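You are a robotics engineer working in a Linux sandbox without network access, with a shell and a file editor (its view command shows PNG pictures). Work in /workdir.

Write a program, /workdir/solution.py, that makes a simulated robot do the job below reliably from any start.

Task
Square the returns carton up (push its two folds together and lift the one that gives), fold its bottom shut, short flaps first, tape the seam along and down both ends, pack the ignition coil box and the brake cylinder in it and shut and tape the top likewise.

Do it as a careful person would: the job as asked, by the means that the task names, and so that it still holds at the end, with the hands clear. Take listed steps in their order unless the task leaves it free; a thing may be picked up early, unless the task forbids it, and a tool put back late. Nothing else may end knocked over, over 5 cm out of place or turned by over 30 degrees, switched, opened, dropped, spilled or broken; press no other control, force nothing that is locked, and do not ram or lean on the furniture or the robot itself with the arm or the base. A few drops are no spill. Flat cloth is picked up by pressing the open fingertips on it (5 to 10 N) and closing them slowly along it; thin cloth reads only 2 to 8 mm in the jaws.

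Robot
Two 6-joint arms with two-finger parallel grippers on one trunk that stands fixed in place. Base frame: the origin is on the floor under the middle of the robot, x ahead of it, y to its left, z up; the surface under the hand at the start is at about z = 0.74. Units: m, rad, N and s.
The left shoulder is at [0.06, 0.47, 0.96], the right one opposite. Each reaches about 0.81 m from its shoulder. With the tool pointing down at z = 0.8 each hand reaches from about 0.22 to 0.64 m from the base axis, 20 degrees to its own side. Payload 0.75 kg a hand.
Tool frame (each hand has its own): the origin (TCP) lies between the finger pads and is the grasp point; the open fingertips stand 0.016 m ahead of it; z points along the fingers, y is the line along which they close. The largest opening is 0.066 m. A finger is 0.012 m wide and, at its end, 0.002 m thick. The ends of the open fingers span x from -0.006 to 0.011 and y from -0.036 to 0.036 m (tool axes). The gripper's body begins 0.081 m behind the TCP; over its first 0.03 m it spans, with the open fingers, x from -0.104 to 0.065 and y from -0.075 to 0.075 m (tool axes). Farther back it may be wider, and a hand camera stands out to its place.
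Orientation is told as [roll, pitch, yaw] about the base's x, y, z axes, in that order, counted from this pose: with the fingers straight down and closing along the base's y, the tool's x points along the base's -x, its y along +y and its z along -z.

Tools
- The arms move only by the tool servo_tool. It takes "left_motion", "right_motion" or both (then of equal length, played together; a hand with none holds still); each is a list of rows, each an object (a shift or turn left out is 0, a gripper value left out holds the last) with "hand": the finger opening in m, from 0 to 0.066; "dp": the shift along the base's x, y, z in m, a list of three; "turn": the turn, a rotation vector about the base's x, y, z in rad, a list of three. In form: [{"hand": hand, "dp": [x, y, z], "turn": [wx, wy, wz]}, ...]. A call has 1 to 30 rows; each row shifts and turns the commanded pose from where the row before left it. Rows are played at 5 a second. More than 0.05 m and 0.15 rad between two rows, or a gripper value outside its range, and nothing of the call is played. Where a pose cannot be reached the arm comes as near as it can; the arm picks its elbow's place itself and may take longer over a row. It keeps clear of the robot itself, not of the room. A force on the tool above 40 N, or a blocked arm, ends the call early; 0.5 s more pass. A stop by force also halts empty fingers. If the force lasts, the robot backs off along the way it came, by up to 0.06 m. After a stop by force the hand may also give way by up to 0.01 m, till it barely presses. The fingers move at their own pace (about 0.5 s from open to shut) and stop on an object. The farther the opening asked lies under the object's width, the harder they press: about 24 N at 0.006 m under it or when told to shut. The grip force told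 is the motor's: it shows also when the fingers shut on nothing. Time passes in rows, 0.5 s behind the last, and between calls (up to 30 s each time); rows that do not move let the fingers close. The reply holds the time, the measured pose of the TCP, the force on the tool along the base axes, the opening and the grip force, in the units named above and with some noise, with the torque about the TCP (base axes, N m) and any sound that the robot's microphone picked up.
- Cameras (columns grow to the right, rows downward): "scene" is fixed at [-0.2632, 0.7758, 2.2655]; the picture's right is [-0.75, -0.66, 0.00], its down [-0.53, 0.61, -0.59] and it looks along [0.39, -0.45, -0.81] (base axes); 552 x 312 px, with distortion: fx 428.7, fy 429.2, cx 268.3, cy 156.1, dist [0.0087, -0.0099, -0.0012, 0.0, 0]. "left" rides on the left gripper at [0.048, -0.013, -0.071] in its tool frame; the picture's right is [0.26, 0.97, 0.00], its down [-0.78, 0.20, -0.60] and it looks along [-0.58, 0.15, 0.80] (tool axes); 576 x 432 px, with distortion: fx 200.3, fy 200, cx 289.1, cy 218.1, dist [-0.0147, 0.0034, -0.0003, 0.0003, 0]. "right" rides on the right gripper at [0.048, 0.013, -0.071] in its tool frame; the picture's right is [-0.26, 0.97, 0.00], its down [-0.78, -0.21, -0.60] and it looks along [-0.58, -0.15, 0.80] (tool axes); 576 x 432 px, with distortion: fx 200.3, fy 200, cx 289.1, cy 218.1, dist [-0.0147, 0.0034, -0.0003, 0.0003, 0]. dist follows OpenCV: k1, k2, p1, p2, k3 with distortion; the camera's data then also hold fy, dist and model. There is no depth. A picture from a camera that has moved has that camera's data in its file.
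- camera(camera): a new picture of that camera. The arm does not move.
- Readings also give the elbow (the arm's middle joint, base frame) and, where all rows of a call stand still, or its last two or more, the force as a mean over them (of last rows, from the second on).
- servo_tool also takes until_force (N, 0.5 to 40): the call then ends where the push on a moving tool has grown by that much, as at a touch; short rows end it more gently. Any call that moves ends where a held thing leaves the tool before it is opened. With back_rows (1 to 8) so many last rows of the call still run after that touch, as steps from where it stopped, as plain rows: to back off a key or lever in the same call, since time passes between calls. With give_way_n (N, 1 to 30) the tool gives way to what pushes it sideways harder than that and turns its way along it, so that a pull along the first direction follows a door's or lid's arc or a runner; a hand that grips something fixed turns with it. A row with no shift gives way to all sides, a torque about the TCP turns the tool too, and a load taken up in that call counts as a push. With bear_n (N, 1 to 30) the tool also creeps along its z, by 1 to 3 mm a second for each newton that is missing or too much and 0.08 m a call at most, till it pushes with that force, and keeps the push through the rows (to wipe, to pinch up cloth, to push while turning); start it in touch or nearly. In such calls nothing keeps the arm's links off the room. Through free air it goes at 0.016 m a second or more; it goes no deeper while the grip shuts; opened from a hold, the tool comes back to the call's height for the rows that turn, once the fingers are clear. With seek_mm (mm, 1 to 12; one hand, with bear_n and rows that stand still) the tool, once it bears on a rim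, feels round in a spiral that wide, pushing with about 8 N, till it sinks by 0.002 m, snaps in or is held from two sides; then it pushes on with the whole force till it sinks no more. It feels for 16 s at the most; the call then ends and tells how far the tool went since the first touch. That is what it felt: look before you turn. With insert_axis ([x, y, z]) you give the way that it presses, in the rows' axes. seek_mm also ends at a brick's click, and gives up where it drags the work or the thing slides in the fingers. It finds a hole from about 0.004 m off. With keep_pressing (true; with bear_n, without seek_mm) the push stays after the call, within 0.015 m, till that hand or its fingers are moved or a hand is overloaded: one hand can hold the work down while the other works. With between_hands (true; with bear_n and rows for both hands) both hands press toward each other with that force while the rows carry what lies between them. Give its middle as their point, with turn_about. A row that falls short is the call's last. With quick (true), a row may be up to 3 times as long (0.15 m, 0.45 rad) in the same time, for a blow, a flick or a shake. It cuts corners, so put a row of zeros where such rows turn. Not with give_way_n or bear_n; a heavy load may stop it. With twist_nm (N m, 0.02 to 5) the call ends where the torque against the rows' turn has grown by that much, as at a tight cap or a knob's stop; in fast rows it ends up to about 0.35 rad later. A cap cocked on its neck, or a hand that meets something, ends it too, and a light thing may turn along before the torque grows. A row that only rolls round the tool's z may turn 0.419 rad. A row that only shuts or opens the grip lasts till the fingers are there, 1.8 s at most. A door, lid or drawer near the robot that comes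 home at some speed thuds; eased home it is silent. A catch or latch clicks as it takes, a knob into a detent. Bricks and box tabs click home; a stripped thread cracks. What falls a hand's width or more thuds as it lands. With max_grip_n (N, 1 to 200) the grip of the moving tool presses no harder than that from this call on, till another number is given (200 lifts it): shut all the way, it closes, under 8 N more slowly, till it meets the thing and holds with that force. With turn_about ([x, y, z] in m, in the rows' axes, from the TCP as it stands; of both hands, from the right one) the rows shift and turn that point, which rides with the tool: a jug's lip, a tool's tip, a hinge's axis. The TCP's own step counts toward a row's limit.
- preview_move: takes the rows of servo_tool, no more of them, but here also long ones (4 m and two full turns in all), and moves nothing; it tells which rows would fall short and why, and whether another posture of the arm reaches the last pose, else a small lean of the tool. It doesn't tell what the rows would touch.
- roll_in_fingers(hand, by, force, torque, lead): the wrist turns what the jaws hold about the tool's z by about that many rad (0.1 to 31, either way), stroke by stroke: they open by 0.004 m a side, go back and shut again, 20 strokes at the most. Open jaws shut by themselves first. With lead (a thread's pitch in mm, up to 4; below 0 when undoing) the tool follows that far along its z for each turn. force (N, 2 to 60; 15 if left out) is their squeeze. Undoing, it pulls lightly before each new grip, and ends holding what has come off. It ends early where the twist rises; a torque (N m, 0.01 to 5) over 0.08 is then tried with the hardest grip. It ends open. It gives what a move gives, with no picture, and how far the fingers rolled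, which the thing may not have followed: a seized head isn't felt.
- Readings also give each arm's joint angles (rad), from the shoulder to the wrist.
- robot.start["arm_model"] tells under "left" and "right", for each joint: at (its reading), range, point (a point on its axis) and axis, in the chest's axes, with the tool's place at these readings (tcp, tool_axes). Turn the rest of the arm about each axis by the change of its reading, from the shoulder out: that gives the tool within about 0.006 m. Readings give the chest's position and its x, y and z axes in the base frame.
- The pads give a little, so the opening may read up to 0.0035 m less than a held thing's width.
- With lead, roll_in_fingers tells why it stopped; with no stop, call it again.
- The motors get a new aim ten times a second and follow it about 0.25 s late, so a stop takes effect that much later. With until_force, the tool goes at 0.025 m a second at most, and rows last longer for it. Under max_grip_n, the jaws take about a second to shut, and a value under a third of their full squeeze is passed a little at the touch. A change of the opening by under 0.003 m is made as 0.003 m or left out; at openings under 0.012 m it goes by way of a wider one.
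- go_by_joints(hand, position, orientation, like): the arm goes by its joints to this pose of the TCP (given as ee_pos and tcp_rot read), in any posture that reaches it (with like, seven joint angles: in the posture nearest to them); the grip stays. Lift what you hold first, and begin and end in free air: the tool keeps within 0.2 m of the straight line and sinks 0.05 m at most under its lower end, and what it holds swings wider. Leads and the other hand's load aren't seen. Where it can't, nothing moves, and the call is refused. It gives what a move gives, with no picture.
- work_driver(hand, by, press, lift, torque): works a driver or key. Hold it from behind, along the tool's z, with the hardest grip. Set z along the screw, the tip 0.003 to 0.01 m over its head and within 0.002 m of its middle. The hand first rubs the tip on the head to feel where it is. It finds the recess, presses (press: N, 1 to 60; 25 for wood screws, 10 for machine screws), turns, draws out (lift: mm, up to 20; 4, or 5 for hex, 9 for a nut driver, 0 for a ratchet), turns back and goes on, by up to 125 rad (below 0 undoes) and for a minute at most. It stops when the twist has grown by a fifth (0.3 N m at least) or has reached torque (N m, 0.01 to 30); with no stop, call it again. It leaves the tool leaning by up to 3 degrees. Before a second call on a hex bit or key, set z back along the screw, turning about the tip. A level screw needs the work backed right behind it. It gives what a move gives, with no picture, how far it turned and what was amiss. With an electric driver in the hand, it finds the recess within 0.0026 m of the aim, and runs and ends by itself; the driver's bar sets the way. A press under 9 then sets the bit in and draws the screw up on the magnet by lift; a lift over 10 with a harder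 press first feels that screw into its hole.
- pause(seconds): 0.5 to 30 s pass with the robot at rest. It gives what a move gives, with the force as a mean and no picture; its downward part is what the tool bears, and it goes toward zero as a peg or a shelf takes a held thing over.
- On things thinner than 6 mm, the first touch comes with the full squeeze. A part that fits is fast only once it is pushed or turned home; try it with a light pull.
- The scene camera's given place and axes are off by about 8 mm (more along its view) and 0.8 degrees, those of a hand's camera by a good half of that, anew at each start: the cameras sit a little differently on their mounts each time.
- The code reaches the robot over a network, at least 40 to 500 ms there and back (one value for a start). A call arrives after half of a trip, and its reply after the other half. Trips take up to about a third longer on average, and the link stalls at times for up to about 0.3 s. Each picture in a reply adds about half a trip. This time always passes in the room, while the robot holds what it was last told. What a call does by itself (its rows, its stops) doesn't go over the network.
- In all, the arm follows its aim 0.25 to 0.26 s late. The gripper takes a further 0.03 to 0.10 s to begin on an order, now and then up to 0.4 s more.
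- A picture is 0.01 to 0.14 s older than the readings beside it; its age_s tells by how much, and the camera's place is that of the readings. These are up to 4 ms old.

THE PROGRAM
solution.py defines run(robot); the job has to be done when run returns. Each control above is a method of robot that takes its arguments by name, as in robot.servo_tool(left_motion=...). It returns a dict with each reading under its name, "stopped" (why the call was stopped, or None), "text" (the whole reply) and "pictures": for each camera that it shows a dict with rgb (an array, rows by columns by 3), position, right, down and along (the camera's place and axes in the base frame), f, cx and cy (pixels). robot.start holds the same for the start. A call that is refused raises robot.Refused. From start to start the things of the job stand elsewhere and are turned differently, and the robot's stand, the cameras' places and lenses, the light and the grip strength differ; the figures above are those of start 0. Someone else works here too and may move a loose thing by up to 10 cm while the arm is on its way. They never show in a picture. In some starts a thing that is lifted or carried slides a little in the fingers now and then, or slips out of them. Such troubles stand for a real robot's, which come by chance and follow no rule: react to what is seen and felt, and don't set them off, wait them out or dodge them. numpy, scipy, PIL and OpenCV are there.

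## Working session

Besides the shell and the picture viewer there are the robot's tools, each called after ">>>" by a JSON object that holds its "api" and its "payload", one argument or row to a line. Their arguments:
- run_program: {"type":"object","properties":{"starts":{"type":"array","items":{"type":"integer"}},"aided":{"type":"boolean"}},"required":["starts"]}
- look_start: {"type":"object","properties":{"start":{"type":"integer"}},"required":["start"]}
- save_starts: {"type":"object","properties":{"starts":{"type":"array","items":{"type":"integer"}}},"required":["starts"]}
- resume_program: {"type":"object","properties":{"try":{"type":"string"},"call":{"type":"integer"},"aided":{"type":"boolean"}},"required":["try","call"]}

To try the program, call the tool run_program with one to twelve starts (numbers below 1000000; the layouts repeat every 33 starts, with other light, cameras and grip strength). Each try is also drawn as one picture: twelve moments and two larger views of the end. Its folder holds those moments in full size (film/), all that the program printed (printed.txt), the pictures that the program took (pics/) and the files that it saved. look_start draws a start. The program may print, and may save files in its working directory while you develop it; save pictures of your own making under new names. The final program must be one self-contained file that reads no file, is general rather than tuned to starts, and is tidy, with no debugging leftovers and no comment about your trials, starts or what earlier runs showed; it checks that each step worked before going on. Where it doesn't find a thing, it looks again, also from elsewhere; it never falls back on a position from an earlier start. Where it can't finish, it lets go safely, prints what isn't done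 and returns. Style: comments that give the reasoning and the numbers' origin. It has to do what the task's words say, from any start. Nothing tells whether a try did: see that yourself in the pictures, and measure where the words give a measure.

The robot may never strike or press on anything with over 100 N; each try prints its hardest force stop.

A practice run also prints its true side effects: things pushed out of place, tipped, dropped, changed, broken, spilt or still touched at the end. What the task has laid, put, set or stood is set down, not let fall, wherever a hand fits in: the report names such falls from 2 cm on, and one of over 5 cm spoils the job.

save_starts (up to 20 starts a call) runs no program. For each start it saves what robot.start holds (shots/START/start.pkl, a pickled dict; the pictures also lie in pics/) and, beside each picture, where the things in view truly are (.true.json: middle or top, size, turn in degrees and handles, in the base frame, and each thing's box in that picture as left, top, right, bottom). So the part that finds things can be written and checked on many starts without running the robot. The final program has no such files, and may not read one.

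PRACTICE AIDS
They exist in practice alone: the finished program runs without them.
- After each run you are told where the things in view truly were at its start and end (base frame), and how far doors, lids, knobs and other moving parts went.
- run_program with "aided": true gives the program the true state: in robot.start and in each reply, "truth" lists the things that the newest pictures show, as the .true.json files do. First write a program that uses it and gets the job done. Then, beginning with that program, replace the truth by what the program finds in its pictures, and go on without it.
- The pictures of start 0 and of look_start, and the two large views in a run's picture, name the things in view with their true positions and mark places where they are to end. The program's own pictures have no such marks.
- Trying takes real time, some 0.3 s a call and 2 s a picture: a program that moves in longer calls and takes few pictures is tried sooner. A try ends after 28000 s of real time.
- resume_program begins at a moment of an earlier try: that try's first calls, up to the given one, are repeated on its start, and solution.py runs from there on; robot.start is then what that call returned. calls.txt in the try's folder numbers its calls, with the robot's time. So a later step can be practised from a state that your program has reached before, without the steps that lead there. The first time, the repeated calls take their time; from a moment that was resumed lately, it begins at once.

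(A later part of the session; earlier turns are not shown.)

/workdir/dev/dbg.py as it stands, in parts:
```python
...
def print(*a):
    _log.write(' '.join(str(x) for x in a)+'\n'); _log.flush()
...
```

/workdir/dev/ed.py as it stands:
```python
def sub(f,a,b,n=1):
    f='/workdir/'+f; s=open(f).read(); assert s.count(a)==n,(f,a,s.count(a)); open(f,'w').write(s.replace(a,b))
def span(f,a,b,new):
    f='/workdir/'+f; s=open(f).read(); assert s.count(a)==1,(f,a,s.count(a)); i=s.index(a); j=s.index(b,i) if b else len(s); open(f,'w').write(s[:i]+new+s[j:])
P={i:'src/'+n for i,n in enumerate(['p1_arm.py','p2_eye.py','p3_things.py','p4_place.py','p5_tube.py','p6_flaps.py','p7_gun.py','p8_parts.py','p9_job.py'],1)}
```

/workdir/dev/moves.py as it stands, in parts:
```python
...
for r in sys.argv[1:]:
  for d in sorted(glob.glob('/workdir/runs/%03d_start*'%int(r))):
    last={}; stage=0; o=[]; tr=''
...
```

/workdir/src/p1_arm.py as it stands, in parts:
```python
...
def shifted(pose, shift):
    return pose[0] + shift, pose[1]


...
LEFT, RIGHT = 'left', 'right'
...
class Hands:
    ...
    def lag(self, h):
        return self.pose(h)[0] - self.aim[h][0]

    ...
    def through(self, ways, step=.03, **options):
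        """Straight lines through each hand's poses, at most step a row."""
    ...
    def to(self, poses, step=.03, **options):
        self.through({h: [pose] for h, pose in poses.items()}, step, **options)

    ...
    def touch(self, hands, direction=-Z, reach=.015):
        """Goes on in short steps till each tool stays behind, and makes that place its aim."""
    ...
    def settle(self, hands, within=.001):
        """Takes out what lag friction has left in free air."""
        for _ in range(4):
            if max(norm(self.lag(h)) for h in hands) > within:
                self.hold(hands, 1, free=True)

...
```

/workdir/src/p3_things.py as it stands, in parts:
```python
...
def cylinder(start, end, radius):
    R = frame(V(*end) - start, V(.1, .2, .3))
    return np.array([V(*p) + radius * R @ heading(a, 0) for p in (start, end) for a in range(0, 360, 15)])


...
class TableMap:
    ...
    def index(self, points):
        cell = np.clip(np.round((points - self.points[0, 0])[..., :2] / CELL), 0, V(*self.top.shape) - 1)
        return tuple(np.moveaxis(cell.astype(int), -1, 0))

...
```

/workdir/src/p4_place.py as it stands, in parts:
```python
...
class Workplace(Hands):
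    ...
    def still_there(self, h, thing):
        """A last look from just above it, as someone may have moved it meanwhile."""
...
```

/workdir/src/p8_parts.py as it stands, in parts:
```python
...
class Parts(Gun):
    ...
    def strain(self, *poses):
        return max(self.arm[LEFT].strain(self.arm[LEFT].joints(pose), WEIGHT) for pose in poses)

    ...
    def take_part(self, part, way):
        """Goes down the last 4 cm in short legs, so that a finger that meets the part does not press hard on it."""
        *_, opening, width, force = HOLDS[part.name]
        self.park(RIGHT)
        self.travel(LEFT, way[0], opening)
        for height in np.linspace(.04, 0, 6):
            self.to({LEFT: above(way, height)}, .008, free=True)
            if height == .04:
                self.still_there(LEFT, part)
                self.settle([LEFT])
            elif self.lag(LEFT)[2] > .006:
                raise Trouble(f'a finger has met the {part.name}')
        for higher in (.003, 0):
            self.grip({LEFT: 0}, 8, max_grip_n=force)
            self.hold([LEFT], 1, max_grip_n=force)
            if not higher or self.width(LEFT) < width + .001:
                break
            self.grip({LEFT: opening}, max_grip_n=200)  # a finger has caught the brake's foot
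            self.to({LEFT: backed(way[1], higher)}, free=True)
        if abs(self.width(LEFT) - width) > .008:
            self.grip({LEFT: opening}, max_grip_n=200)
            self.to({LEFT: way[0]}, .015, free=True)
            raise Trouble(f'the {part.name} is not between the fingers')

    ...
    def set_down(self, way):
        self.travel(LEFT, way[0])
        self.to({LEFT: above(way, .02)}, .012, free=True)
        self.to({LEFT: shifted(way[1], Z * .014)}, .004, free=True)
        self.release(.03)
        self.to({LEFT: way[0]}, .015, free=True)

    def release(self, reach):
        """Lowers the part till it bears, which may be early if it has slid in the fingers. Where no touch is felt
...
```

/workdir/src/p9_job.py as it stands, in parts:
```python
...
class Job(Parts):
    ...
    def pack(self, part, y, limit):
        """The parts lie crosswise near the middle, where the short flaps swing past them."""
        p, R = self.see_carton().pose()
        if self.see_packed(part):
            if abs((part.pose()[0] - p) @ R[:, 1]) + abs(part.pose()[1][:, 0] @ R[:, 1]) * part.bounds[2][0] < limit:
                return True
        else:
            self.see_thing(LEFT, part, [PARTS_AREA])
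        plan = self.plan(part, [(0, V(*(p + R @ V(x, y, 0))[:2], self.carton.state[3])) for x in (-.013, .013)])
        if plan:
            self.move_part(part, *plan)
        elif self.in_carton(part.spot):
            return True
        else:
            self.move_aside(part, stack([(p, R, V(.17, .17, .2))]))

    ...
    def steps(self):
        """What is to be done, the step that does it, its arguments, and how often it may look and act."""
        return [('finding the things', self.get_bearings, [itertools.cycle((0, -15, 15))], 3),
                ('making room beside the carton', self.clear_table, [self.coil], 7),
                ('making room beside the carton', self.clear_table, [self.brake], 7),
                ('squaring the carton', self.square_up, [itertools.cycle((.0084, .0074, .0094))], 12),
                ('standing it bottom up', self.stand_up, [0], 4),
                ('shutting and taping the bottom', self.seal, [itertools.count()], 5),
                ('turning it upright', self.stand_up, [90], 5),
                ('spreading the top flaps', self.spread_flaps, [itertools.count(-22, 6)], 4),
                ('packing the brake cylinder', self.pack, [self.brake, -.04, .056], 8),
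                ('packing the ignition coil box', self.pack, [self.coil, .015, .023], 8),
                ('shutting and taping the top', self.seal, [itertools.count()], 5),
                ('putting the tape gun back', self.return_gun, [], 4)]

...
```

```bash
cd /workdir; for s in 29 35; do grep -B7 'finger has met' runs/104_start$s/loud.txt | cut -c1-140; done; for d in runs/104_*; do echo -n "$(basename $d | cut -c10-): "; grep -E 'move_part>take_part|plan ' $d/loud.txt | sed -E 's/.*plan ([ib]).*\[([0-9.]+) [^[]*$/|\1 \2/; s/.*plan .*None//; s/.* e(-?[0-9]+),(-?[0-9]+),(-?[0-9]+) .*/\3/' | tr '\n' ' '; echo; done
```

```text
  still there ignition coil box 0.84 3847
#657 take_part>settle L(554,197,821) e0,2,-2 F-2,1,2 w66 l(334,126,792) W92.1 b:l92,r90,f90,b90 t:l0,f-24,b-19
#658 take_part>settle L(554,195,822) e0,1,-2 F-3,2,1 w66 l(334,126,792) W92.1 b:l92,r90,f90,b90 t:l0,f-24,b-19
#659 take_part>settle L(554,195,822) e0,1,-2 F0,0,1 w66 l(334,126,792) W92.1 b:l92,r90,f90,b90 t:l0,f-24,b-19
#660 take_part>settle L(555,195,822) e0,1,-2 F-2,1,0 w66 l(334,126,792) W92.1 b:l92,r90,f90,b90 t:l0,f-24,b-19
#661 move_part>take_part L(558,192,821) e2,-2,6 F-4,2,2 w66 i(564,194,767)y-8 b(325,-27,770)y180
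#662 move_part>take_part L(559,191,814) e2,-3,7 F1,-1,4 w66 i(564,194,767)y-8 b(325,-27,770)y180
!! TROUBLE pack a finger has met the ignition coil box
  still there ignition coil box 0.87 2624
#74 take_part>settle L(500,158,825) e1,0,1 F1,-1,4 w66 l(299,-115,749) W2 b:l0,b0 t:l0,f0,b0
#75 take_part>settle L(497,160,820) e-2,2,-4 F-10,7,1 w66 l(299,-115,749) W2 b:l0,b0 t:l0,f0,b0
#76 take_part>settle L(498,160,819) e0,2,-5 F1,-1,1 w66 l(299,-115,749) W2 b:l0,b0 t:l0,f0,b0
#77 take_part>settle L(498,160,819) e-1,2,-5 F-5,4,-1 w66 l(299,-115,749) W2 b:l0,b0 t:l0,f0,b0
#78 move_part>take_part L(498,157,819) e0,-1,3 F-3,2,1 w66 i(499,161,767)y-40 b(626,211,763)y146
#79 move_part>take_part L(500,155,815) e2,-3,7 F1,0,2 w66 i(499,161,767)y-40 b(626,211,763)y146
!! TROUBLE clear_table a finger has met the ignition coil box
27: |b 1.37 1 -3 2 2 2 4 -2 -2   |i 1.36 2 1 0 0 0 -4 -5 -5 
29: |b 1. 1 6 2 -1 -1 0 -2 -2 |b 1.1 -2 4 2 1 -1 -3 -2 -2 |i 1.3 -3 |i 1.29 -1 6 7 |i 1.29 0 3 1 2 2 1 1 1 
31: |b 1.15 0 5 1 0 1 0 -2 -2 |b 1.11 -1 4 3 1 0 0 -2 -2 -2 -1 1 1 |i 1.38 -1 5 2 1 0 2 -1 0 
32: |i 1.2 2 0 0 0 0 -2 -1 -1 |b 1.42 2 0 -2 1 0 0 0 0 0 2 2 2 |i 1.2 1 1 0 -1 0 0 -3 -2 
33: |i 0.98 0 1 3 1 1 0 -2 -2 |b 1. 0 0 0 0 -1 0 0 0 |b 1.21 1 0 -2 2 2 0 -1 -1 |i 0.94 0 2 2 1 0 1 -2 -2 
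34: |b 0.96 1 2 1 0 -1 0 -1 -1 |b 1.09 1 1 0 0 2 1 0 -1 |i 1.33 2 1 -1 0 0 1 -3 -3 
35: |i 1.3 1 3 7 |i 1.3 1 5 1 0 0 -4 -2 -2 |b 1.42 1 0 0 0 0 0 0 -1 0 -1 2 2 |i 1.14 -1 5 3 0 1 0 -4 -4 
36: |b 1.01 0 3 2 0 0 0 0 0 |b 1.16 -1 5 5 4 -1 -2 0 0     |i 1.3 2 0 0 -1 1 1 -4 -4 
37: |b 1.08 -1 4 3 0 0 0 0 0 |b 1.1 0 0 -1 -1 2 2 2 2 |i 1.37 0 5 4 1 1 0 -3 -3 
39: |b 0.89 -2 5 1 2 0 0 0 0 |i 1.29 0 5 2 1 -2 0 -3 -3 
49: |i 1.3 0 1 1 1 3 -3 -3 -3 |b 1.04 0 4 2 0 0 1 -1 0 |b 1.32 2 1 -1 -1 2 -1 0 0 1 -1 0 0 |i 1.26 0 3 2 0 -1 0 -4 -4 
55: |b 1.05 0 0 -1 1 0 -1 -1 -1 |b 1.08 1 -1 -1 1 1 1 -2 -2 |i 1.42 -2 8 |i 1.42 -4 11 |i 1.42 -1 7 
```

```bash
cd /workdir; awk '/===== 9/,/===== 10/' runs/104_start31/loud.txt | grep -E 'set_down|release|take_part|move_part|grip' | cut -c1-140; grep -E 'truly, at the end' -r runs/104_start31/*.txt | cut -c1-100; for d in runs/104_*; do echo -n "$(basename $d | cut -c10-): "; awk '/===== 10/,/fold_long|fold 10 /' $d/log.txt | grep -E 'fold (130|145|156)' | head -3 | sed -E 's/ +/ /g' | tr '\n' ' '; awk '/===== 9/,/===== 10/' $d/loud.txt | grep -E 'move_part>set_down' | tail -1 | grep -oE '[ib]\([-0-9,]+\)y-?[0-9]+' | tr '\n' ' '; echo; done
```

```text
#534 take_part>travel L(550,154,872) e0,0,1 F2,-2,3 w66 l(339,121,792) W91 b:l93,r90,f90,b90 t:l0,f-26,b-21
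#535 move_part>take_part L(550,149,822) e1,2,-1 F2,-1,2 w66 i(544,141,767)y-100 b(327,-39,771)y0
#537 take_part>settle L(549,148,822) e0,0,-1 F-2,1,2 w66 l(339,121,792) W91 b:l93,r90,f90,b90 t:l0,f-26,b-21
#538 take_part>settle L(548,147,821) e-1,0,-2 F3,-1,2 w66 l(339,121,792) W91 b:l93,r90,f90,b90 t:l0,f-26,b-21
#539 take_part>settle L(548,147,821) e-1,0,-2 F-2,1,1 w66 l(339,121,792) W91 b:l93,r90,f90,b90 t:l0,f-26,b-21
#540 take_part>settle L(547,146,820) e-2,-1,-3 F5,-4,0 w66 l(339,121,792) W91 b:l93,r90,f90,b90 t:l0,f-26,b-21
#541 move_part>take_part L(548,146,820) e0,0,5 F0,0,1 w66 i(544,141,767)y-100 b(327,-39,771)y0
#542 move_part>take_part L(549,146,809) e1,1,2 F0,1,1 w66 i(544,141,767)y-100 b(327,-39,771)y0
#543 move_part>take_part L(549,144,800) e1,0,1 F0,2,2 w66 i(544,141,767)y-100 b(327,-39,771)y0
#544 move_part>take_part L(548,142,791) e0,0,0 F1,0,2 w66 i(544,141,767)y-100 b(327,-39,771)y0
#545 move_part>take_part L(549,142,786) e1,1,2 F0,0,2 w66 i(544,141,767)y-100 b(327,-39,771)y0
#546 move_part>take_part L(548,141,783) e0,-1,-1 F-8,5,4 w49 i(545,141,768)y-101 b(327,-39,771)y0
#547 move_part>take_part L(548,141,783) e0,-1,0 F-8,5,4 w49 i(545,141,768)y-101 b(327,-39,771)y0
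#548 pack>move_part L(548,141,783) e0,-1,0 F-8,4,4 w49 i(545,141,768)y-101 b(327,-39,771)y0
#549 pack>move_part L(550,155,871) e-1,0,-1 F2,-1,-8 w49 i(547,155,855)y-101 b(327,-39,771)y0
#550 set_down>travel L(333,73,1006) e0,0,1 F5,-7,-4 w49 i(329,75,992)y-180 b(327,-39,771)y0
#551 move_part>set_down L(335,17,811) e1,-2,2 F-6,10,-1 w49 i(329,19,797)y-180 b(327,-39,771)y0
#552 move_part>set_down L(333,13,803) e-1,0,0 F-7,10,-1 w49 i(328,16,789)y-180 b(327,-39,771)y0
#553 release>settle L(333,12,804) e0,-2,0 F-8,11,-2 w49 i(328,14,789)y-180 b(327,-39,771)y0
#554 release>settle L(333,12,804) e0,-2,0 F-5,7,-2 w49 i(328,14,789)y180 b(327,-39,771)y0
#555 release>settle L(334,12,804) e0,-1,0 F0,-1,-1 w49 i(328,14,789)y180 b(327,-39,771)y0
#556 release>settle L(334,13,804) e1,0,0 F-2,3,-2 w49 i(328,15,789)y180 b(327,-39,771)y0
#557 release>touch L(333,13,802) e0,0,1 F1,-2,0 w49 i(328,15,787)y180 b(327,-39,771)y0
#558 release>touch L(333,14,798) e-1,1,-1 F0,0,-1 w49 i(327,16,784)y180 b(327,-39,771)y0
#559 release>touch L(333,14,795) e-1,1,0 F1,-1,-1 w49 i(327,17,781)y180 b(327,-39,771)y0
#560 release>touch L(332,15,792) e-1,2,-2 F-1,0,0 w49 i(327,17,777)y180 b(327,-39,771)y0
#561 release>touch L(333,15,790) e-1,1,-1 F1,-1,0 w49 i(327,17,776)y-180 b(327,-39,770)y0
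#562 release>touch L(333,15,790) e-1,1,1 F2,-2,5 w49 i(327,17,775)y180 b(327,-39,770)y0
#563 release>touch L(333,15,789) e-1,2,3 F2,-3,7 w49 i(327,17,775)y180 b(327,-39,770)y0
#564 release>touch L(333,14,789) e-1,1,5 F0,1,9 w49 i(327,17,775)y-180 b(327,-39,770)y0
#565 set_down>release L(331,18,780) e-3,4,-9 F3,-4,1 w62 l(339,121,792) W91 b:l90,r90,f90,b90 t:l0,f-26,b-21
#566 move_part>set_down L(335,76,1003) e1,3,-2 F1,-1,-4 w62 i(328,20,774)y-178 b(327,-39,770)y0
27:  fold 130 [4.4 5.3] [-0.002 -0.001]  fold 145 [3.5 4.8] [ 0.001 -0.002]  fold 156 [3.8 4.1] [0.002 0.001] i(326,15,773)y-2 b(323,-32,770)y-1 
29:  fold 130 [4.9 4.4] [-0.003 -0.003]  fold 145 [3.9 3.2] [-0.001 0. ]  fold 156 [3.4 3.2] [ 0.002 -0.001] i(355,19,773)y1 b(325,-27,770)y180 
31:  fold 130 [5.9 4.7] [ 0.013 -0.001]  fold 145 [11.1 4.3] [0.022 0. ]  fold 130 [3.6 3. ] [ 0.014 -0.001] i(328,20,774)y-178 b(327,-39,770)y0 
32:  fold 130 [5.4 5.2] [-0.003 -0.002]  fold 145 [4.2 4.2] [-0. -0.]  fold 156 [4.1 4.2] [ 0.001 -0.003] i(331,14,773)y179 b(331,-40,770)y-2 
33:  fold 130 [5.4 4.5] [-0.004 -0.003]  fold 145 [4. 3.4] [0.001 0. ]  fold 156 [4.2 3.6] [0. 0.002] i(329,12,773)y180 b(323,-32,770)y180 
34:  fold 130 [4.8 6.4] [-0.003 -0.007]  fold 145 [3.5 3.8] [ 0. -0.001]  fold 156 [3.6 3.6] [0.001 0.001] i(332,14,773)y-179 b(332,-33,770)y-178 
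35:  fold 130 [3.8 6.3] [-0.001 -0.004]  fold 145 [3.3 4.6] [ 0.001 -0.002]  fold 156 [3.7 3.9] [-0.001 0.002] i(337,20,774)y1 b(367,-37,770)y-180 
36:  fold 130 [4.7 5.3] [-0.002 -0.004]  fold 145 [3.9 3.8] [0.001 0. ]  fold 156 [4.1 3.9] [0.001 0. ] i(322,16,773)y180 b(322,-38,770)y178 
37:  fold 130 [5.1 4.1] [-0.002 -0.002]  fold 145 [4.5 3.4] [0. 0.]  fold 156 [4.6 3.6] [-0. 0.001] i(346,20,773)y179 b(324,-34,770)y0 
39:  fold 130 [5.4 5.2] [-0.002 -0.002]  fold 145 [4.6 4.2] [0. 0.002]  fold 156 [4.7 4.8] [0.001 0. ] i(347,17,773)y-2 b(322,-33,770)y178 
49:  fold 130 [5.3 4.9] [-0.003 -0.003]  fold 145 [4.2 3.7] [ 0.001 -0. ]  fold 156 [4.5 3.6] [0.001 0.002] i(355,18,773)y-4 b(323,-37,770)y-2 
55: 
```

```bash
cd /workdir; sed -n '/^class Carton/,$p' src/p2_eye.py; grep -nE '^(LONG|SHORT|BOARD|HINGE|HIGH|FLAP|TABLE|PLATFORM|DECK)' src/*.py
```

```text
class Carton:
    """Four walls on a parallelogram, and a flap on both ends of each. The state is x, y, z of the middle, yaw,
    the angle at the folds (90 when square) and the angles of the flaps at the lower or near end and at the upper
    or far end (0 in line with the wall, 90 shut), in m and degrees."""

    def __init__(self, x, y, yaw, standing=False, fold=2., lower=0, upper=0):
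        self.standing = standing
        self.state = V(x, y, TABLE + HINGE[0] + FLAP * math.cos(rad(np.max(lower))), yaw, fold, *[0] * 8)
        self.state[5:9], self.state[9:] = lower, upper
        if np.min(lower) > 80:
            self.state[2] = TABLE + HINGE[0] + BOARD / 2

    def pose(self, state=None):
        """The middle, and axes that are the base's turned by the yaw."""
        x, y, z, yaw, fold = (self.state if state is None else state)[:5]
        return V(x, y, z if self.standing else TABLE + BOARD + SHORT / 2 * math.sin(rad(fold))), about(Z, yaw)

    def boards(self, state=None):
        state = self.state if state is None else state
        fold, flaps = rad(state[4]), rad(state[5:]).reshape(2, 4)
        rise = SHORT / 2 * V(0, -math.cos(fold), math.sin(fold))
        corners, out = [Y * LONG / 2 - rise, -Y * LONG / 2 - rise, -Y * LONG / 2 + rise, Y * LONG / 2 + rise], []
        for i in range(4):
            a, b = corners[i], corners[(i + 1) % 4]
            half, along = norm(b - a) / 2, unit(b - a)
            normal = V(0, -along[2], along[1])
            middle = (a + b + normal * BOARD) / 2
            out.append((middle, (X, along, normal), (HALF, half, BOARD / 2)))
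            for end, angle in zip((-X, X), flaps[:, i]):
                u, n = end * math.cos(angle) - normal * math.sin(angle), end * math.sin(angle) + normal * math.cos(angle)
                out.append((middle + end * HINGE[i % 2] + u * FLAP / 2, (u, along, n),
                            (FLAP / 2, half - (.001, .003)[i % 2], BOARD / 2)))
        (middle, axes, half), (p, R) = stack(out), self.pose(state)
        R = R @ about(Y, -90) if self.standing else R
        return p + middle @ R.T, R @ axes.transpose(0, 2, 1), half

    def but(self, fold=None, short=None, long=None):
        """A copy with another angle at the folds or at the upper short or long flaps."""
        other = copy.deepcopy(self)
        for places, angle in (([4], fold), ([9 + R_END, 9 + L_END], short), ([9 + FAR, 9 + NEAR], long)):
            if angle is not None:
                other.state[places] = angle
        return other

    def search(self, match, span):
        """Moves the model, within span (m, m, degrees), to where it covers most cardboard and least else."""
        boards, p = [corners(box) for box in zip(*self.boards())], self.pose()[0]

        def solids(d):
            return [(p + V(d[0], d[1], 0) + (points - p) @ about(Z, d[2]).T, cardboard) for points in boards]

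        shift, score = match.best(solids, np.zeros(3), V(.05, .05, 20), V(*span))
        self.state[[0, 1, 3]] += shift
        return score

    def fit(self, views):
        """Fits the state to the views' edges; each camera may be off by 1.5 mm and 0.003 rad. Gives how many
        points of the outline were found and how many were not."""
        def scene(x):
            errors = x[13:].reshape(-1, 6)
            return self.boards(x[:13]), [(v.pose[0] + e[:3], turn(e[3:]) @ v.pose[1]) for v, e in zip(views, errors)]

        spread = V(.01, .01, .002, 3, 4, *[2] * 4, *[6 if self.standing else 2] * 4, *([.0015] * 3 + [.003] * 3) * len(views))
        x, hits = track(views, scene, np.r_[self.state, np.zeros(6 * len(views))], spread, (14, 10, 6, 4, 3, 3))
        self.state, hits = x[:13], np.concatenate(hits)
        return hits.sum(), (~hits).sum()
src/p2_eye.py:5:TABLE = .74
src/p2_eye.py:6:TABLE_TOP = block((-1, -2, 0), (2, 2, TABLE))
src/p2_eye.py:7:PLATFORM = block((-.4, -.56, .78), (.185, .56, .85))  # the robot's own deck overhangs the table
src/p2_eye.py:8:DECK = [PLATFORM, *(block((0, y - .06, .85), (.12, y + .06, 1)) for y in (.47, -.47))]  # with the arms' feet
src/p2_eye.py:206:LONG, SHORT, BOARD, FLAP, HALF = .24, .17, .004, .085, .0505
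src/p2_eye.py:207:HINGE = (.051, .047)
```

```bash
cd /workdir; cat > dev/packed.py <<'EOF'
"""packed.py runs: where the parts truly lie in the carton, and where they were seen"""
import sys,glob,re,numpy as np
for r in sys.argv[1:]:
  for d in sorted(glob.glob('/workdir/runs/%03d_start*'%int(r))):
    L=open(d+'/loud.txt').read(); o=d[-11:]
    for k,a,b,name in (('b','===== 8','===== 9','brake'),('i','===== 9','===== 10','ignition')):
        if b not in L: continue
        t=L[L.index(a):L.index(b)]
        c=re.findall(r'model +c\((-?\d+),(-?\d+),\d+\) y(\S+) .*true c\((-?\d+),(-?\d+),\d+\) y(\S+)',t); p=re.findall(r'move_part>set_down.* %s\((-?\d+),(-?\d+),\d+\)y(-?\d+)'%k,t); q=re.findall(r'release>touch.* %s\((-?\d+),(-?\d+),\d+\)y(-?\d+)'%k,t); s=re.findall(r'see_packed %s[a-z ]*\[([^\]]*)\]'%name,t)
        if not(c and p and s and q): continue
        c=np.array(c[-1],float); rel=lambda p,c:(-(p[0]-c[0])*np.sin(np.radians(c[2]))+(p[1]-c[1])*np.cos(np.radians(c[2])),(p[2]-c[2]+90)%180-90)
        s=np.array(s[-1].split(),float)*(1000,1000,1)
        o+='  %s down %.0f end %.0f/%.0f seen %.0f/%.0f'%(k,rel(np.array(q[-1],float),c[3:])[0],*rel(np.array(p[-1],float),c[3:]),*rel(s,c[:3]))
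    print(o)
EOF
python3 dev/packed.py 104; sed -n '/^GUN = /,/^class TableMap/p' src/p3_things.py
```

```text
104_start27  b down -35 end -31/-0 seen -33/0  i down 17 end 16/-1 seen 10/-1
104_start29  b down -37 end -31/-1 seen -33/1  i down 17 end 15/0 seen 10/5
104_start31  b down -38 end -38/0 seen -40/1  i down 18 end 21/2 seen 18/3
104_start32  b down -41 end -41/-0 seen -43/1  i down 16 end 12/1 seen 8/2
104_start33  b down -36 end -30/-0 seen -31/-0  i down 15 end 12/-0 seen 8/0
104_start34  b down -38 end -33/1 seen -35/2  i down 16 end 14/-0 seen 9/0
104_start35  b down -41 end -40/0 seen -41/-0  i down 18 end 17/1 seen 13/1
104_start36  b down -40 end -40/-1 seen -42/-0  i down 16 end 14/1 seen 9/0
104_start37  b down -38 end -38/0 seen -40/0  i down 17 end 16/-1 seen 10/2
104_start39  b down -37 end -32/-1 seen -36/1  i down 20 end 18/-1 seen 14/3
104_start49  b down -40 end -40/-0 seen -41/1  i down 18 end 15/-2 seen 11/2
104_start55  b down -38 end -33/-0 seen -34/0
GUN = [(rounded((-.06, -.011, -.018), (.06, .011, .018), .007), red),
       (cylinder(ROLL - .024 * Z, ROLL + .026 * Z, .053), orange),
       (cylinder(ROLL + .026 * Z, ROLL + .027 * Z, .036), red),
       (V(*[ROLL + .036 * heading(a, 0) - .025 * Z for a in range(22, 159, 17)]), red),
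       (cylinder(ROLLER - .026 * Z, ROLLER + .026 * Z, .012), None),
       *((V(*[(x, np.interp(x, (.054, .14, .24), edge), z) for x in stretch for edge in ((-.014, -.026, -.04), (.04, .04, -.02))]), face)
         for stretch in ((.054, .08), (.08, .14, .18), (.18, .24)) for z, face in ((-.029, grey), (-.027, None)))]
# It belongs on its side plate. After a fall it may also lie upside down, or stand on its roll, its roller or both.
GUN_RESTS = (.029, 0, 0), (.021, 3.6, 180), (.032, 20.7, -90), (.018, 6.6, 90), (.168, -48, -90)
COIL_BOX = [(corners(block((-.055, -.025, 0), (.055, .025, .055))), blue),
            (corners(block((-.04, -.013, .055), (.04, .013, .056))), None)]  # its white label
BRAKE_CYLINDER = [(np.vstack([cylinder((-x, 0, .019), (x, 0, .019), r) for x, r in ((.029, .0165), (.038, .011))]), grey),
                  (cylinder((-.046, 0, .019), (.046, 0, .019), .005), grey),
                  (corners(block((-.02, -.019, 0), (.02, .019, .005))), grey),
                  (cylinder((0, 0, .035), (0, 0, .046), .005), None)]  # barrel, pins, foot and brass nipple


class TableMap:
```

```bash
cd /workdir/dev; cat > e_tmp.py <<'EOF'
from ed import *
sub(P[8],'''                self.still_there(LEFT, part)
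                self.settle([LEFT])
            elif self.lag(LEFT)[2] > .006:
''','''                self.still_there(LEFT, part)
            elif self.lag(LEFT)[2] > .002 + .006 * self.strain(way[1]):  # the shoulder's friction grows with its load
''')
sub(P[8],'''        self.release(.03)
        self.to({LEFT: way[0]}, .015, free=True)
''','''        self.release(.03)
        closing = way[1][1][:, 1]  # the fingers first rise in their own plane, or one would drag the part along
        self.through({LEFT: [shifted(self.aim[LEFT], .035 * (Z - closing * closing[2])), way[0]]}, .015, free=True)
''')
sub(P[9],"[self.brake, -.04, .056]","[self.brake, -.041, .05]")
sub(P[9],"[self.coil, .015, .023]","[self.coil, .009, .016]")
sub(P[9],'''        """The parts lie crosswise near the middle, where the short flaps swing past them."""''','''        """The parts lie crosswise near the middle, where the short flaps swing past them: these leave 44 mm to
        either side at the height of the coil box and 62 mm at that of the brake cylinder."""''')
EOF
python3 e_tmp.py; cat ../src/p7_gun.py
```

```text
# ---------------------------------------------------------------------------------------------- the tape gun

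def held(grasp):
    """The gun's frame in the tool's axes. It pivots about the line of the jaws (0: along the fingers), may lie
    shifted along its x and z, and has about 6 degrees of swing either way between the fingers."""
    pivot, x, z, swing = grasp
    R = about(Y, pivot) @ frame(-X, Z) @ about(Z, swing)
    return -R @ V(x, 0, z), R


# Only with the gun pivoted this far does the arm reach both end walls.
PIVOT = 39

# Ways of the roller's middle: y and z from the middle of the top, the slope of the handle, the push in y and z, and
# the swing that this push gives the gun. The roller touches the top at z = 0.014 and the end walls at y = 0.136;
# tape sticks from about 5 N on. The push is taken off before each corner, or the roller would jump there.
TACK = [(-.075, .03, 72, 0, 0, 0), (-.075, .014, 72, 0, -9, 0), (-.11, .014, 72, -2, -9, 3), (-.143, .014, 72, 0, 0, 0),
        (-.141, -.012, 72, 0, 0, 0), (-.138, -.022, 72, 3, -3, 0)]
UP_LEFT_WALL = [(.136, -.04, 95, -6, 0, 8), (.136, -.022, 94, -6, 2, 8), (.136, -.005, 92, -6, 2, 8)]
HARDER = V(0, 0, 0, -1.5, 0, 1)
# The handle sinks on the way, since the blade would else meet the right edge and cut too soon.
ALONG_SEAM = [(.136, -.002, 88, -3, 2, 2), (.136, .016, 85, -2, 2, 2), (.126, .025, 80, -3, 1, 2), (.11, .023, 78, -3, 0, 2),
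              (.11, .014, 78, -3, -9, 2), (.03, .014, 70, -3, -9, 3), (-.04, .014, 62, -3, -9, 5),
              (-.09, .014, 48, -3, -8, 6), (-.113, .014, 38, -3, -6, 6), (-.114, .015, 37, -2, -1, 1),
              (-.136, .018, 36, -1, 0, 0), (-.146, .006, 35, 0, 0, 0), (-.143, -.011, 35, 0, 0, 0)]
DOWN_RIGHT_WALL = [(-.137, -.011, 35, 5, 0, 0), (-.137, -.011, 35, 8, 0, -3), (-.137, -.011, 35, 10, 0, -6),
                   (-.137, -.03, 35, 10, -3, -6), (-.137, -.05, 35, 10, -3, -6)]


class Gun(Flaps):

    tilt, aside, twist = PIVOT + 9, 0, 0

    def set_grasp(self, grasp):
        self.grasp, (p, R) = grasp, held(grasp)
        balls = V((-.04, 0, 0, .022), (.05, 0, 0, .03), (*ROLL, .058), (.19, -.015, 0, .035), (*ROLLER, .028))
        self.load[RIGHT] = np.c_[p + balls[:, :3] @ R.T, balls[:, 3]]
        self.nose[RIGHT], self.burden[RIGHT] = p + R @ ROLLER, (4.5 * Z, p + R @ V(.11, .01, 0))

    def see_grasp(self):
        """Measures how the gun sits, in its hand's own picture and in one taken by the other hand."""
        def solids(grasp):
            return placed(chain(self.pose(RIGHT), held(grasp)), GUN)

        self.travel(RIGHT, self.gun_at(-.075, .12, 72))
        p, R = chain(self.pose(RIGHT), held(self.grasp))
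        views = [self.picture(RIGHT), self.look(LEFT, p + R @ ROLL, 80, 35, .25)]
        views[0].hidden, views[1].hidden = [], self.hiding(LEFT, loads=False)
        match = Match(views, [red, orange], 2)
        grasp, _ = match.best(solids, self.grasp, V(6, .01, .006, 4), V(24, 0, 0, 0))
        LOG('  see_grasp', np.round(grasp * V(1, 1e3, 1e3, 1), 1), round(match.covered(solids(grasp)).mean(), 2)); self.guntell()
        if match.covered(solids(grasp)).mean() < .3:
            raise Trouble('the tape gun does not sit in the hand as it should')
        self.set_grasp(grasp * V(1, 1, 1, 0))

    def see_gun(self):
        if self.gun.name not in self.things:  # it has slipped out of the hand, and may have knocked the carton
            self.see_carton()
        fallen = [(V(.5, y, 0), (.3, .45, 180)) for y in (-.4, -.15, -.7)]
        self.see_thing(RIGHT, self.gun, [GUN_AREA, *fallen], rests=GUN_RESTS)

    def gun_is_home(self):
        return self.gun.rest == GUN_RESTS[0] and (abs(self.gun.spot - self.gun_place) < V(.025, .025, 12)).all()

    def gun_grasp(self):
        """Takes the handle from behind and above, more steeply or askew if that is easier on the wrist or leaves more
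        room. Gives the grasp, by how much the gun is rolled from the way it is held for taping, and the tool's pose."""
        arm, room, (_, rise, roll), choice = self.arm[RIGHT], stack(self.beside(self.gun)), self.gun.rest, []
        ways = (65, 0), (75, 0), (55, 0), (88, 0), (88, 9), (88, -9)
        for (pivot, askew), twist in itertools.product(ways, (90, -90) if roll % 180 else (0,)):
            side = 1 if roll == twist else -1
            grasp = V(-(pivot + rise) * side, .008, .008 * side, 0)
            pose = chain(self.gun.pose(), chain((0 * Z, about(X, -twist)), inverse(held(grasp + V(0, 0, 0, askew)))))
            qs = [arm.joints(shifted(pose, Z * up)) for up in (0, .04, .08, .12)]
            if all(q is not None for q in qs) and (gap := min(self.gap(RIGHT, q, .05, room) for q in qs)) > .003:
                choice.append((min(arm.spare(pose), gap, .018 if pivot < 80 else .006) - askew ** 2, grasp, twist, pose))
        return max(choice, key=lambda entry: entry[0])[1:] if choice else None

    def take_gun(self):
        """A gun that has fallen may lie so close to the carton that the carton has to go, or stand on edge."""
        self.park(LEFT)
        self.see_gun()
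        if self.gun_place is None:
            self.gun_place = self.home_for_gun()
        found = self.gun_grasp()
        if not found:
            self.carry(self.middle_spot() + .08 * Y)
            raise Trouble('there is no room to take the tape gun')
        grasp, twist, pose = found
        thickness = .036 if twist else .022  # of the handle
        self.travel(RIGHT, shifted(pose, Z * .09), thickness + .028)
        self.to({RIGHT: shifted(pose, Z * .045)}, .015, free=True)
        self.still_there(RIGHT, self.gun)
        self.to({RIGHT: shifted(pose, Z * .005)}, .01, free=True)
        self.to({RIGHT: pose}, .003, free=True)
        self.settle([RIGHT], .003)
        self.grip({RIGHT: 0}, 5)
        if not -.007 < self.width(RIGHT) - thickness < .005:
            self.grip({RIGHT: thickness + .028})
            raise Trouble('the tape gun is not between the fingers')
        self.holding.add(RIGHT)
        del self.things[self.gun.name]
        self.twist = twist
        self.by({RIGHT: Z * .12}, .012)
        self.set_grasp(V(-10, *grasp[1:]))
        if not self.gun_is_home():
            self.lift_out()
        if twist:
            self.put_gun_back()
            raise Trouble('the tape gun stood on edge')

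    def lift_out(self):
        """Goes on up till the gun hangs straight down, so that it can be taken out from between other things."""
        (p, R), shoulder = self.aim[RIGHT], self.arm[RIGHT].shoulder
        out = (p - shoulder)[:2]
        upright = turn(np.cross(R[:, 2], -Z)) @ R
        self.to({RIGHT: (V(*shoulder[:2] + unit(out) * min(norm(out), .52), 1.02), upright)}, .012)
        self.grip({RIGHT: 0}, 6, max_grip_n=10)
        self.grip({RIGHT: 0}, max_grip_n=200)
        self.set_grasp(V(0, 0, 0, 0))
        self.travel(RIGHT, (V(.45, -.6, 1.06), DOWN))

    def hang_gun(self):
        """Leans the hand back, which undoes the pivoting."""
        self.through({RIGHT: [(V(.4, -.61, 1.08), about(Y, -lean) @ DOWN) for lean in (self.grasp[0], -20)]}, .012)
        self.set_grasp(V(10, 0, 0, 0))

    def tilt_gun(self):
        """The gun's weight pivots it in the jaws as the hand leans. In the full grip it would go by jerks and end
        21 to 49 degrees from straight down; eased to 10 N it ends 7 to 10 degrees from it."""
        def pose(angle):
            return V(.5, -.58, np.interp(angle, (25, 40, 70), (1.06, 1.08, 1.22))), about(Y, -angle) @ DOWN

        self.to({RIGHT: pose(20)}, .012)
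        self.grip({RIGHT: 0}, max_grip_n=10)
        self.through({RIGHT: [pose(angle) for angle in np.linspace(20, self.tilt, 4)]}, .006)
        self.hold([RIGHT], 5)
        self.grip({RIGHT: 0}, max_grip_n=200)
        self.set_grasp(V(PIVOT, 0, -.008, 0))
        self.gun_aside()

    def gun_aside(self):
        self.travel(RIGHT, (V(.45, -.55, 1.15), about(Y, -self.grasp[0]) @ DOWN))

    def way_home(self, spot):
        """Poses that lay the gun down: its front is drawn back over the table, 2 cm for each cm that the hand sinks,
        so that it cannot jam. Only once it lies flatter than 45 degrees does the hand rise upright."""
        shift = np.clip(.52 - norm(spot[:2] - self.arm[RIGHT].shoulder[:2]), -.14, .04)
        places = (shift + .1, .33, 55), (shift + .1, .275, 55), (shift - .06, .19, 55), (shift / 2 - .03, .115, 44), (.004, .037, 25)
        return [chain(on_table(*spot), (V(x, 0, z), about(Y, -lean) @ DOWN)) for x, z, lean in places]

    def home_for_gun(self):
        """Where it lies, but turned a little about its middle if it points straight away from the shoulder: laying
        it down there would take the wrist through straight."""
        def spare(spot):
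            way = self.way_home(spot)
            return min(self.arm[RIGHT].spare(between(a, b, share)) for a, b in zip(way, way[1:]) for share in np.linspace(0, 1, 9))

        middle, yaw = self.gun.box()[0], self.gun.spot[2]
        spots = [V(*(middle - self.gun.bounds[0][0] * heading(yaw + a, 0))[:2], yaw + a) for a in (0, 5, -5, 10, -10, 14, -14)]
        return max(spots, key=lambda spot: min(spare(spot), .017))

    def put_gun_back(self):
        """A gun that was taken on edge is tipped toward its side plate by 50 degrees, twice what overbalances it."""
        self.hang_gun()
        way = self.way_home(self.gun_place)
        self.through({RIGHT: way[:2]}, .012, free=True)
        self.through({RIGHT: way[2:]}, .008, push={RIGHT: 0 * Z})
        self.burden[RIGHT] = 0 * Z, 0 * Z
        self.settle([RIGHT], .003)
        tipped = about(heading(self.gun_place[2], 0), -50 * np.sign(self.twist))
        p, R = self.aim[RIGHT]
        self.to({RIGHT: (p + Z * (.004 if self.twist else -.008), tipped @ R)}, .008 if self.twist else .004)
        self.let_go(RIGHT)
        self.grip({RIGHT: OPEN if self.twist else .05}, 4)
        self.by({RIGHT: tipped @ Z * .09}, .015, free=True)
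        self.gun.spot, self.gun.rest = self.gun_place, GUN_RESTS[0]
        self.things[self.gun.name] = self.gun.box()

    def gun_at(self, y, z, slope, swing=0):
        """The tool's pose with the roller's middle here over the seam, and the handle rising at this slope. Tape
        takes only within 12 mm of the seam, and past the left wall the drag carries the roller 8 mm to the far side."""
        R, x = frame(X, heading(90, -slope)), self.aside + np.interp(slope, (85, 92), (-.008, 0))
        grasp = self.grasp + V(0, 0, 0, swing)
        return chain(chain(self.top(), (V(x, y, z) - R @ ROLLER, R)), inverse(held(grasp)))

    def roll(self, rows, until=None):
        """Takes the roller along the rows, or till that sound: tape rips off the roll and snaps when it parts.
        After a mishap the tape is torn off while the left hand still holds the carton down."""
        for y, z, slope, sideways, upward, swing in rows:
            self.heard = ''
            try:
                self.to({RIGHT: self.gun_at(y, z, slope, swing)}, .005, push={RIGHT: self.top()[1] @ V(0, sideways, upward)})
            except Trouble:
                self.press({LEFT: -15 * Z})
                self.fly((1.2 * y, z + .01, slope), (1.2 * y, .04, np.clip(slope, 60, 80)), (-.21, .08, 65))
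                raise
            if until and until in self.heard:
                return True

    def fly(self, *places):
        self.through({RIGHT: [self.gun_at(*place) for place in places]}, .015, free=True)

    def lift_left(self):
        self.press({LEFT: -2 * Z})
        self.by({LEFT: V(0, .015, .06)}, .01, free=True)

    def tack(self):
        """A short piece of tape keeps the flaps shut, so that the left hand can leave the seam."""
        self.hold_flaps()
        self.fly((-.075, .04, 72))
        self.roll(TACK, until='snap')
        self.fly((-.16, 0, 72), (-.17, .08, 72))
        self.lift_left()

    def tape_seam(self):
        """One strip from 5 cm down the left wall over the top to 5 cm down the right wall, where the handle is
        raised till the blade cuts."""
        self.anchor()
        self.fly((.1, .06, 76), (.16, .035, 80), (.16, -.04, 93))
        stuck = self.roll([(.138, -.04, 95, -3, 0, 2)], until='rip')
        for more in np.arange(3)[:, None] * HARDER:
            if self.roll(UP_LEFT_WALL[:1] + more, until='rip') or stuck:
                break
        self.roll([*(UP_LEFT_WALL[1:] + more), *ALONG_SEAM, *DOWN_RIGHT_WALL])
        self.roll([(-.137, -.05, slope, 9, 0, -6) for slope in (48, 55, 62)], until='snap')
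        self.fly((-.15, -.05, 55), (-.19, -.02, 60), (-.21, .08, 65))
        self.lift_left()

    def reach_to_spare(self, spot, grasp=V(PIVOT, 0, -.008, 0)):
        """For taping the carton at this spot, and for carrying it there and away."""
        trial = copy.copy(self)
        trial.carton, trial.grasp = copy.deepcopy(self.carton), grasp
        trial.carton.state[[0, 1, 3]] = spot
        poses = [(RIGHT, trial.gun_at(*row[:3], row[5])) for row in [*(UP_LEFT_WALL + HARDER), *ALONG_SEAM, *DOWN_RIGHT_WALL][::2]]
        poses += [(RIGHT, trial.gun_at(.16, -.04, 93)), (LEFT, trial.on_seam(.08)), (LEFT, trial.on_near_flap(.04))]
        for out in (0, .05):
            poses += end_holds(trial.carton.pose()[0], spot[2], 0, 12, out).items()
        return min(self.arm[h].spare(pose) for h, pose in poses)

    def taping_spot(self):
        """The spot on the table and before the leaflet that leaves the arms the most reach to spare."""
        room = stack([*DECK, *(box for box in self.things.values() if not self.in_carton(box[0]))])

        def score(spot):
            points, spare = outline_points((*on_table(*spot), V(EDGE, END, 0))), self.reach_to_spare(spot)
            if spare < 0:
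                return spare
            holds = end_holds(V(*spot[:2], self.carton.state[2]), spot[2], 0, 12, .04)
            return min(spare, box_distance(points, room).min(), points[:, 0].min() + .02 - self.table.near_edge(),
                       self.gap(RIGHT, self.arm[RIGHT].joints(holds[RIGHT]), 0, room) + .015)

        spots = itertools.product(np.arange(.32, .41, .015), np.arange(-.21, -.15, .01), range(3, 19, 3))
        return max(map(np.array, spots), key=score)

    def bare_points(self):
        """How many points along the seam and down the ends no picture shows tape on both sides of. Tape is yellower
        than the board beside it, but not where it glares, hence the many directions."""
        p, R = self.top()
        stretches = [(Z, [(0, y, .002) for y in np.linspace(-.115, .115, 24)])]
        stretches += [(side * Y, [(0, side * END, -z) for z in (.012, .02, .028, .036)]) for side in SIDE.values()]
        taped = [np.zeros((2, len(points)), bool) for _, points in stretches]
        for (turned, elevation, y), h in itertools.product(((95, 35, .1), (110, 65, .04), (40, 62, 0), (60, 40, .08)), SIDE):
            view = self.look(h, p + R @ Y * y * SIDE[h], 180 - turned * SIDE[h], elevation, .3)
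            self.park(h)
            for found, (normal, points) in zip(taped, stretches):
                across = p + (V(*points) + V(-.05, -.008, .008, .05)[:, None, None] * X) @ R.T
                yellow, shown = view.at(view.yellow, across), view.at(view.gains(cardboard, 1), across) != 0
                if unit(view.pose[0] - across[1].mean(0)) @ R @ normal > .25:
                    found |= shown[1:3] & shown[::3] & (yellow[1:3] - yellow[::3] > .2)
            LOG('  tape', *(''.join('.:#'[int(b)] for b in t.sum(0)) for t in taped))
            if np.hstack(taped).all():
                break
        return (~np.hstack(taped).all(0)).sum()
```

```bash
cd /workdir; for s in 29 36 37; do echo == $s; awk '/===== 10/,0' runs/104_start$s/log.txt | grep -vE '^   fold|see_carton|^- ' | cut -c1-150 | tail -32; done
```

```text
== 29
  tape ######.################# #### .###
  tape ######:################# #### .###
   model  c(367,-192,789) y10.3 W91.4 [89 92 89 92 89 94 89 95] | true c(362,-190,792) y10.7 W91.9 b:l90,f90,b90 t:l94,r95,f90,b90
   model  c(367,-192,789) y10.2 W91.4 [89 92 89 92 89 94 90 95] | true c(362,-190,792) y10.7 W91.9 b:l90,f90,b90 t:l94,r95,f90,b90
  find tape gun [ 0.5219 -0.6958  6.2279] 0 0.75
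  still there tape gun 0.65 2600
  NOTE #957 ['heard: thud', 'stopped in row 5 (right hand): the held thing left the tool'] w 0,0
!! TROUBLE lay_strip a move was cut short (stopped in row 5 (right hand): the held thing left the tool; the commanded pose is now the measured one)
   model  c(365,-188,789) y10.1 W91.7 [89 92 89 92 89 94 89 95] | true c(359,-186,792) y10.4 W91.9 b:l90,f90,b90 t:l94,r95,f90,b90
   model  c(364,-188,790) y10.3 W92.5 [89 92 89 92 89 94 88 95] | true c(359,-186,792) y10.4 W91.9 b:l90,f90,b90 t:l94,r95,f90,b90
  find tape gun [  0.6414  -0.8164 -10.1516] 0 0.0
  find tape gun [ 0.4323 -0.7968  3.7436] -90 -0.73
  find tape gun [ 0.3664 -0.45   28.6021] 0 -0.02
  find tape gun [ 0.7846 -0.384   1.8519] -90 0.0
  find tape gun [   0.5522   -0.26   -116.5483] 180 0.86
  find tape gun [   0.5531   -0.2591 -116.1203] 180 0.87
  still there tape gun 0.95 4443
  see_grasp [38.6  1.7 -4.1  1.3] 0.76
   gun   p33.6 s-0.4 tip 10,-3,15 w21.7 roller -7,-75,120 th73
  find tape gun [ 0.5256 -0.6912  5.9864] 0 0.74
   model  c(365,-185,789) y11.3 W91.5 [89 92 89 92 90 94 89 95] | true c(359,-184,792) y11.8 W91.9 b:l90,f90,b90 t:l94,r95,f90,b90
  tape .####################### #### ....
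  tape .####################### #### .###
  tape .####################### #### .###
  tape .####################### #### .###
  tape :####################### #### .###
  tape ######################## #### .###
  tape ######################## #### .###
  tape ######################## #### .###
===== 11 putting the tape gun back
  find tape gun [ 0.5254 -0.6948  5.7314] 0 0.75
===== 12 end
== 36
===== 10 shutting and taping the top
   model  c(341,4,792) y-1.4 W89.6 [ 87  91  85  93 -22  -1 -24   0] | true c(334,2,792) y-0.9 W89 b:l90,r90,f90,b90 t:l0,r0,f-26,b-24
   model  c(342,3,790) y-0.8 W87.8 [ 87  92  85  93 -22  93 -24  95] | true c(334,2,792) y-0.9 W89 b:l90,r90,f90,b90 t:l95,r95,f-26,b-24
   model  c(343,2,789) y-0.9 W89.0 [87 92 85 93 53 94 52 93] | true c(336,0,792) y-0.9 W89 b:l90,f90,b90 t:l95,r95,f54,b54
   model  c(343,2,788) y-1.0 W89.1 [87 92 85 93 53 94 52 93] | true c(336,0,792) y-0.9 W89 b:l90,f90,b90 t:l95,r95,f54,b54
   model  c(366,-180,791) y8.2 W88.0 [87 92 85 93 53 94 52 92] | true c(359,-182,792) y8.0 W89 b:l90,r90,f90,b90 t:l95,r95,f54,b53
   model  c(367,-181,789) y8.1 W89.0 [87 92 85 93 53 93 53 92] | true c(359,-182,792) y8.0 W89 b:l90,r90,f90,b90 t:l95,r95,f54,b53
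  find tape gun [ 0.5177 -0.7993  5.1818] 0 0.84
  still there tape gun 0.82 2707
  NOTE #816 ['stopped in row 11 (right hand): the held thing left the tool'] w 0,0
!! TROUBLE lay_strip a move was cut short (stopped in row 11 (right hand): the held thing left the tool; the commanded pose is now the measured one)
   model  c(367,-181,789) y8.0 W88.9 [87 92 85 93 53 93 53 93] | true c(359,-182,792) y8.0 W89 b:l90,r90,f90,b90 t:l95,r95,f54,b53
   model  c(367,-181,789) y8.0 W88.9 [87 92 85 93 53 94 53 93] | true c(359,-182,792) y8.0 W89 b:l90,r90,f90,b90 t:l95,r95,f54,b53
  find tape gun [ 0.5004 -0.8925 25.4817] 0 0.86
  still there tape gun 0.84 3172
  see_grasp [36.1 -1.4 -6.2  0.1] 0.68
   gun   p36.5 s-0.3 tip 9,0,6 w21.6 roller -5,-77,115 th73
   model  c(365,-184,790) y8.1 W89.2 [87 92 85 93 91 94 91 93] | true c(360,-182,792) y8.0 W89 b:l90,f90,b90 t:l96,r95,f90,b90
  see_grasp [35.6 -1.4 -6.9 -0.6] 0.67
   gun   p36.7 s-1.1 tip 8,0,6 w21.6 roller -15,-81,117 th74
  find tape gun [ 0.5097 -0.8004  4.9466] 0 0.78
   model  c(367,-181,789) y8.0 W89.4 [87 92 85 93 90 94 90 93] | true c(360,-182,792) y8.0 W89 b:l90,f90,b90 t:l95,r95,f90,b90
  tape ######################## #### ....
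  tape ######################## #### ####
===== 11 putting the tape gun back
  find tape gun [ 0.5102 -0.8009  5.2258] 0 0.84
===== 12 end
== 37
   model  c(342,2,790) y-0.1 W90.0 [ 92  95  87  92 -25  93 -23  94] | true c(333,4,792) y0.0 W89.9 b:l90,r90,f90,b90 t:l96,r95,f-25,b-22
   model  c(341,2,790) y-0.8 W90.0 [92 95 87 92 53 93 52 94] | true c(334,4,792) y-0.7 W89.9 b:l90,f90,b90 t:l96,r95,f54,b54
   model  c(341,2,790) y-0.9 W90.0 [92 95 87 92 53 92 52 94] | true c(334,4,792) y-0.7 W89.9 b:l90,f90,b90 t:l96,r95,f54,b54
   model  c(380,-181,791) y8.8 W88.7 [92 95 87 92 53 93 52 92] | true c(375,-178,792) y9.0 W89.9 b:l90,r90,f90,b90 t:l96,r94,f54,b54
   model  c(381,-181,790) y8.7 W89.7 [92 95 87 92 53 94 53 94] | true c(375,-178,792) y9.0 W89.9 b:l90,r90,f90,b90 t:l96,r94,f54,b54
  find tape gun [ 0.5393 -0.6948 22.8778] 0 0.87
  still there tape gun 0.83 3287
  see_grasp [36.7 -6.2 -5.7  0.2] 0.75
   gun   p35.2 s-0.7 tip 3,-6,8 w21.7 roller 1,-70,115 th73
   model  c(379,-183,790) y9.0 W90.2 [92 95 87 92 54 94 54 94] | true c(375,-178,792) y9.0 W89.9 b:l90,f90,b90 t:l96,r95,f91,b91
  see_grasp [36.9 -5.3 -6.8 -1.5] 0.74
   gun   p34.6 s-1.9 tip 3,-5,7 w22.0 roller -3,-77,120 th74
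   model  c(380,-184,790) y9.0 W90.2 [92 95 87 92 54 94 54 94] | true c(376,-180,792) y8.7 W89.9 b:l90,f90,b90 t:l96,r95,f91,b91
  see_grasp [36.9 -5.6 -6.  -1. ] 0.73
   gun   p35.8 s-1.4 tip 3,-5,7 w22.0 roller -8,-77,119 th74
   model  c(381,-187,791) y8.9 W90.2 [92 95 87 92 54 94 54 95] | true c(376,-182,792) y8.7 W89.9 b:l90,f90,b90 t:l96,r95,f91,b91
  see_grasp [37.2 -5.2 -6.5 -1.3] 0.73
   gun   p36.1 s-1.8 tip 3,-5,7 w22.0 roller -7,-78,119 th74
   model  c(381,-187,791) y8.6 W90.7 [92 95 87 92 91 94 89 95] | true c(378,-184,792) y8.7 W89.9 b:l90,f90,b90 t:l96,r95,f91,b91
  see_grasp [37.8 -5.5 -6.6 -1.1] 0.72
   gun   p36.1 s-2.0 tip 4,-5,8 w22.0 roller -7,-78,117 th74
  find tape gun [ 0.5438 -0.6918 22.991 ] 0 0.78
   model  c(384,-187,790) y8.5 W90.1 [92 95 87 92 90 94 90 95] | true c(378,-184,792) y8.7 W89.8 b:l90,f90,b90 t:l96,r96,f90,b91
  tape ....#################### #### ....
  tape ....#################### #### ####
  tape ....#################### #### ####
  tape ....#################### #### ####
  tape :::##################### #### ####
  tape ######################## #### ####
===== 11 putting the tape gun back
  find tape gun [ 0.544  -0.693  22.7669] 0 0.86
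===== 12 end
```

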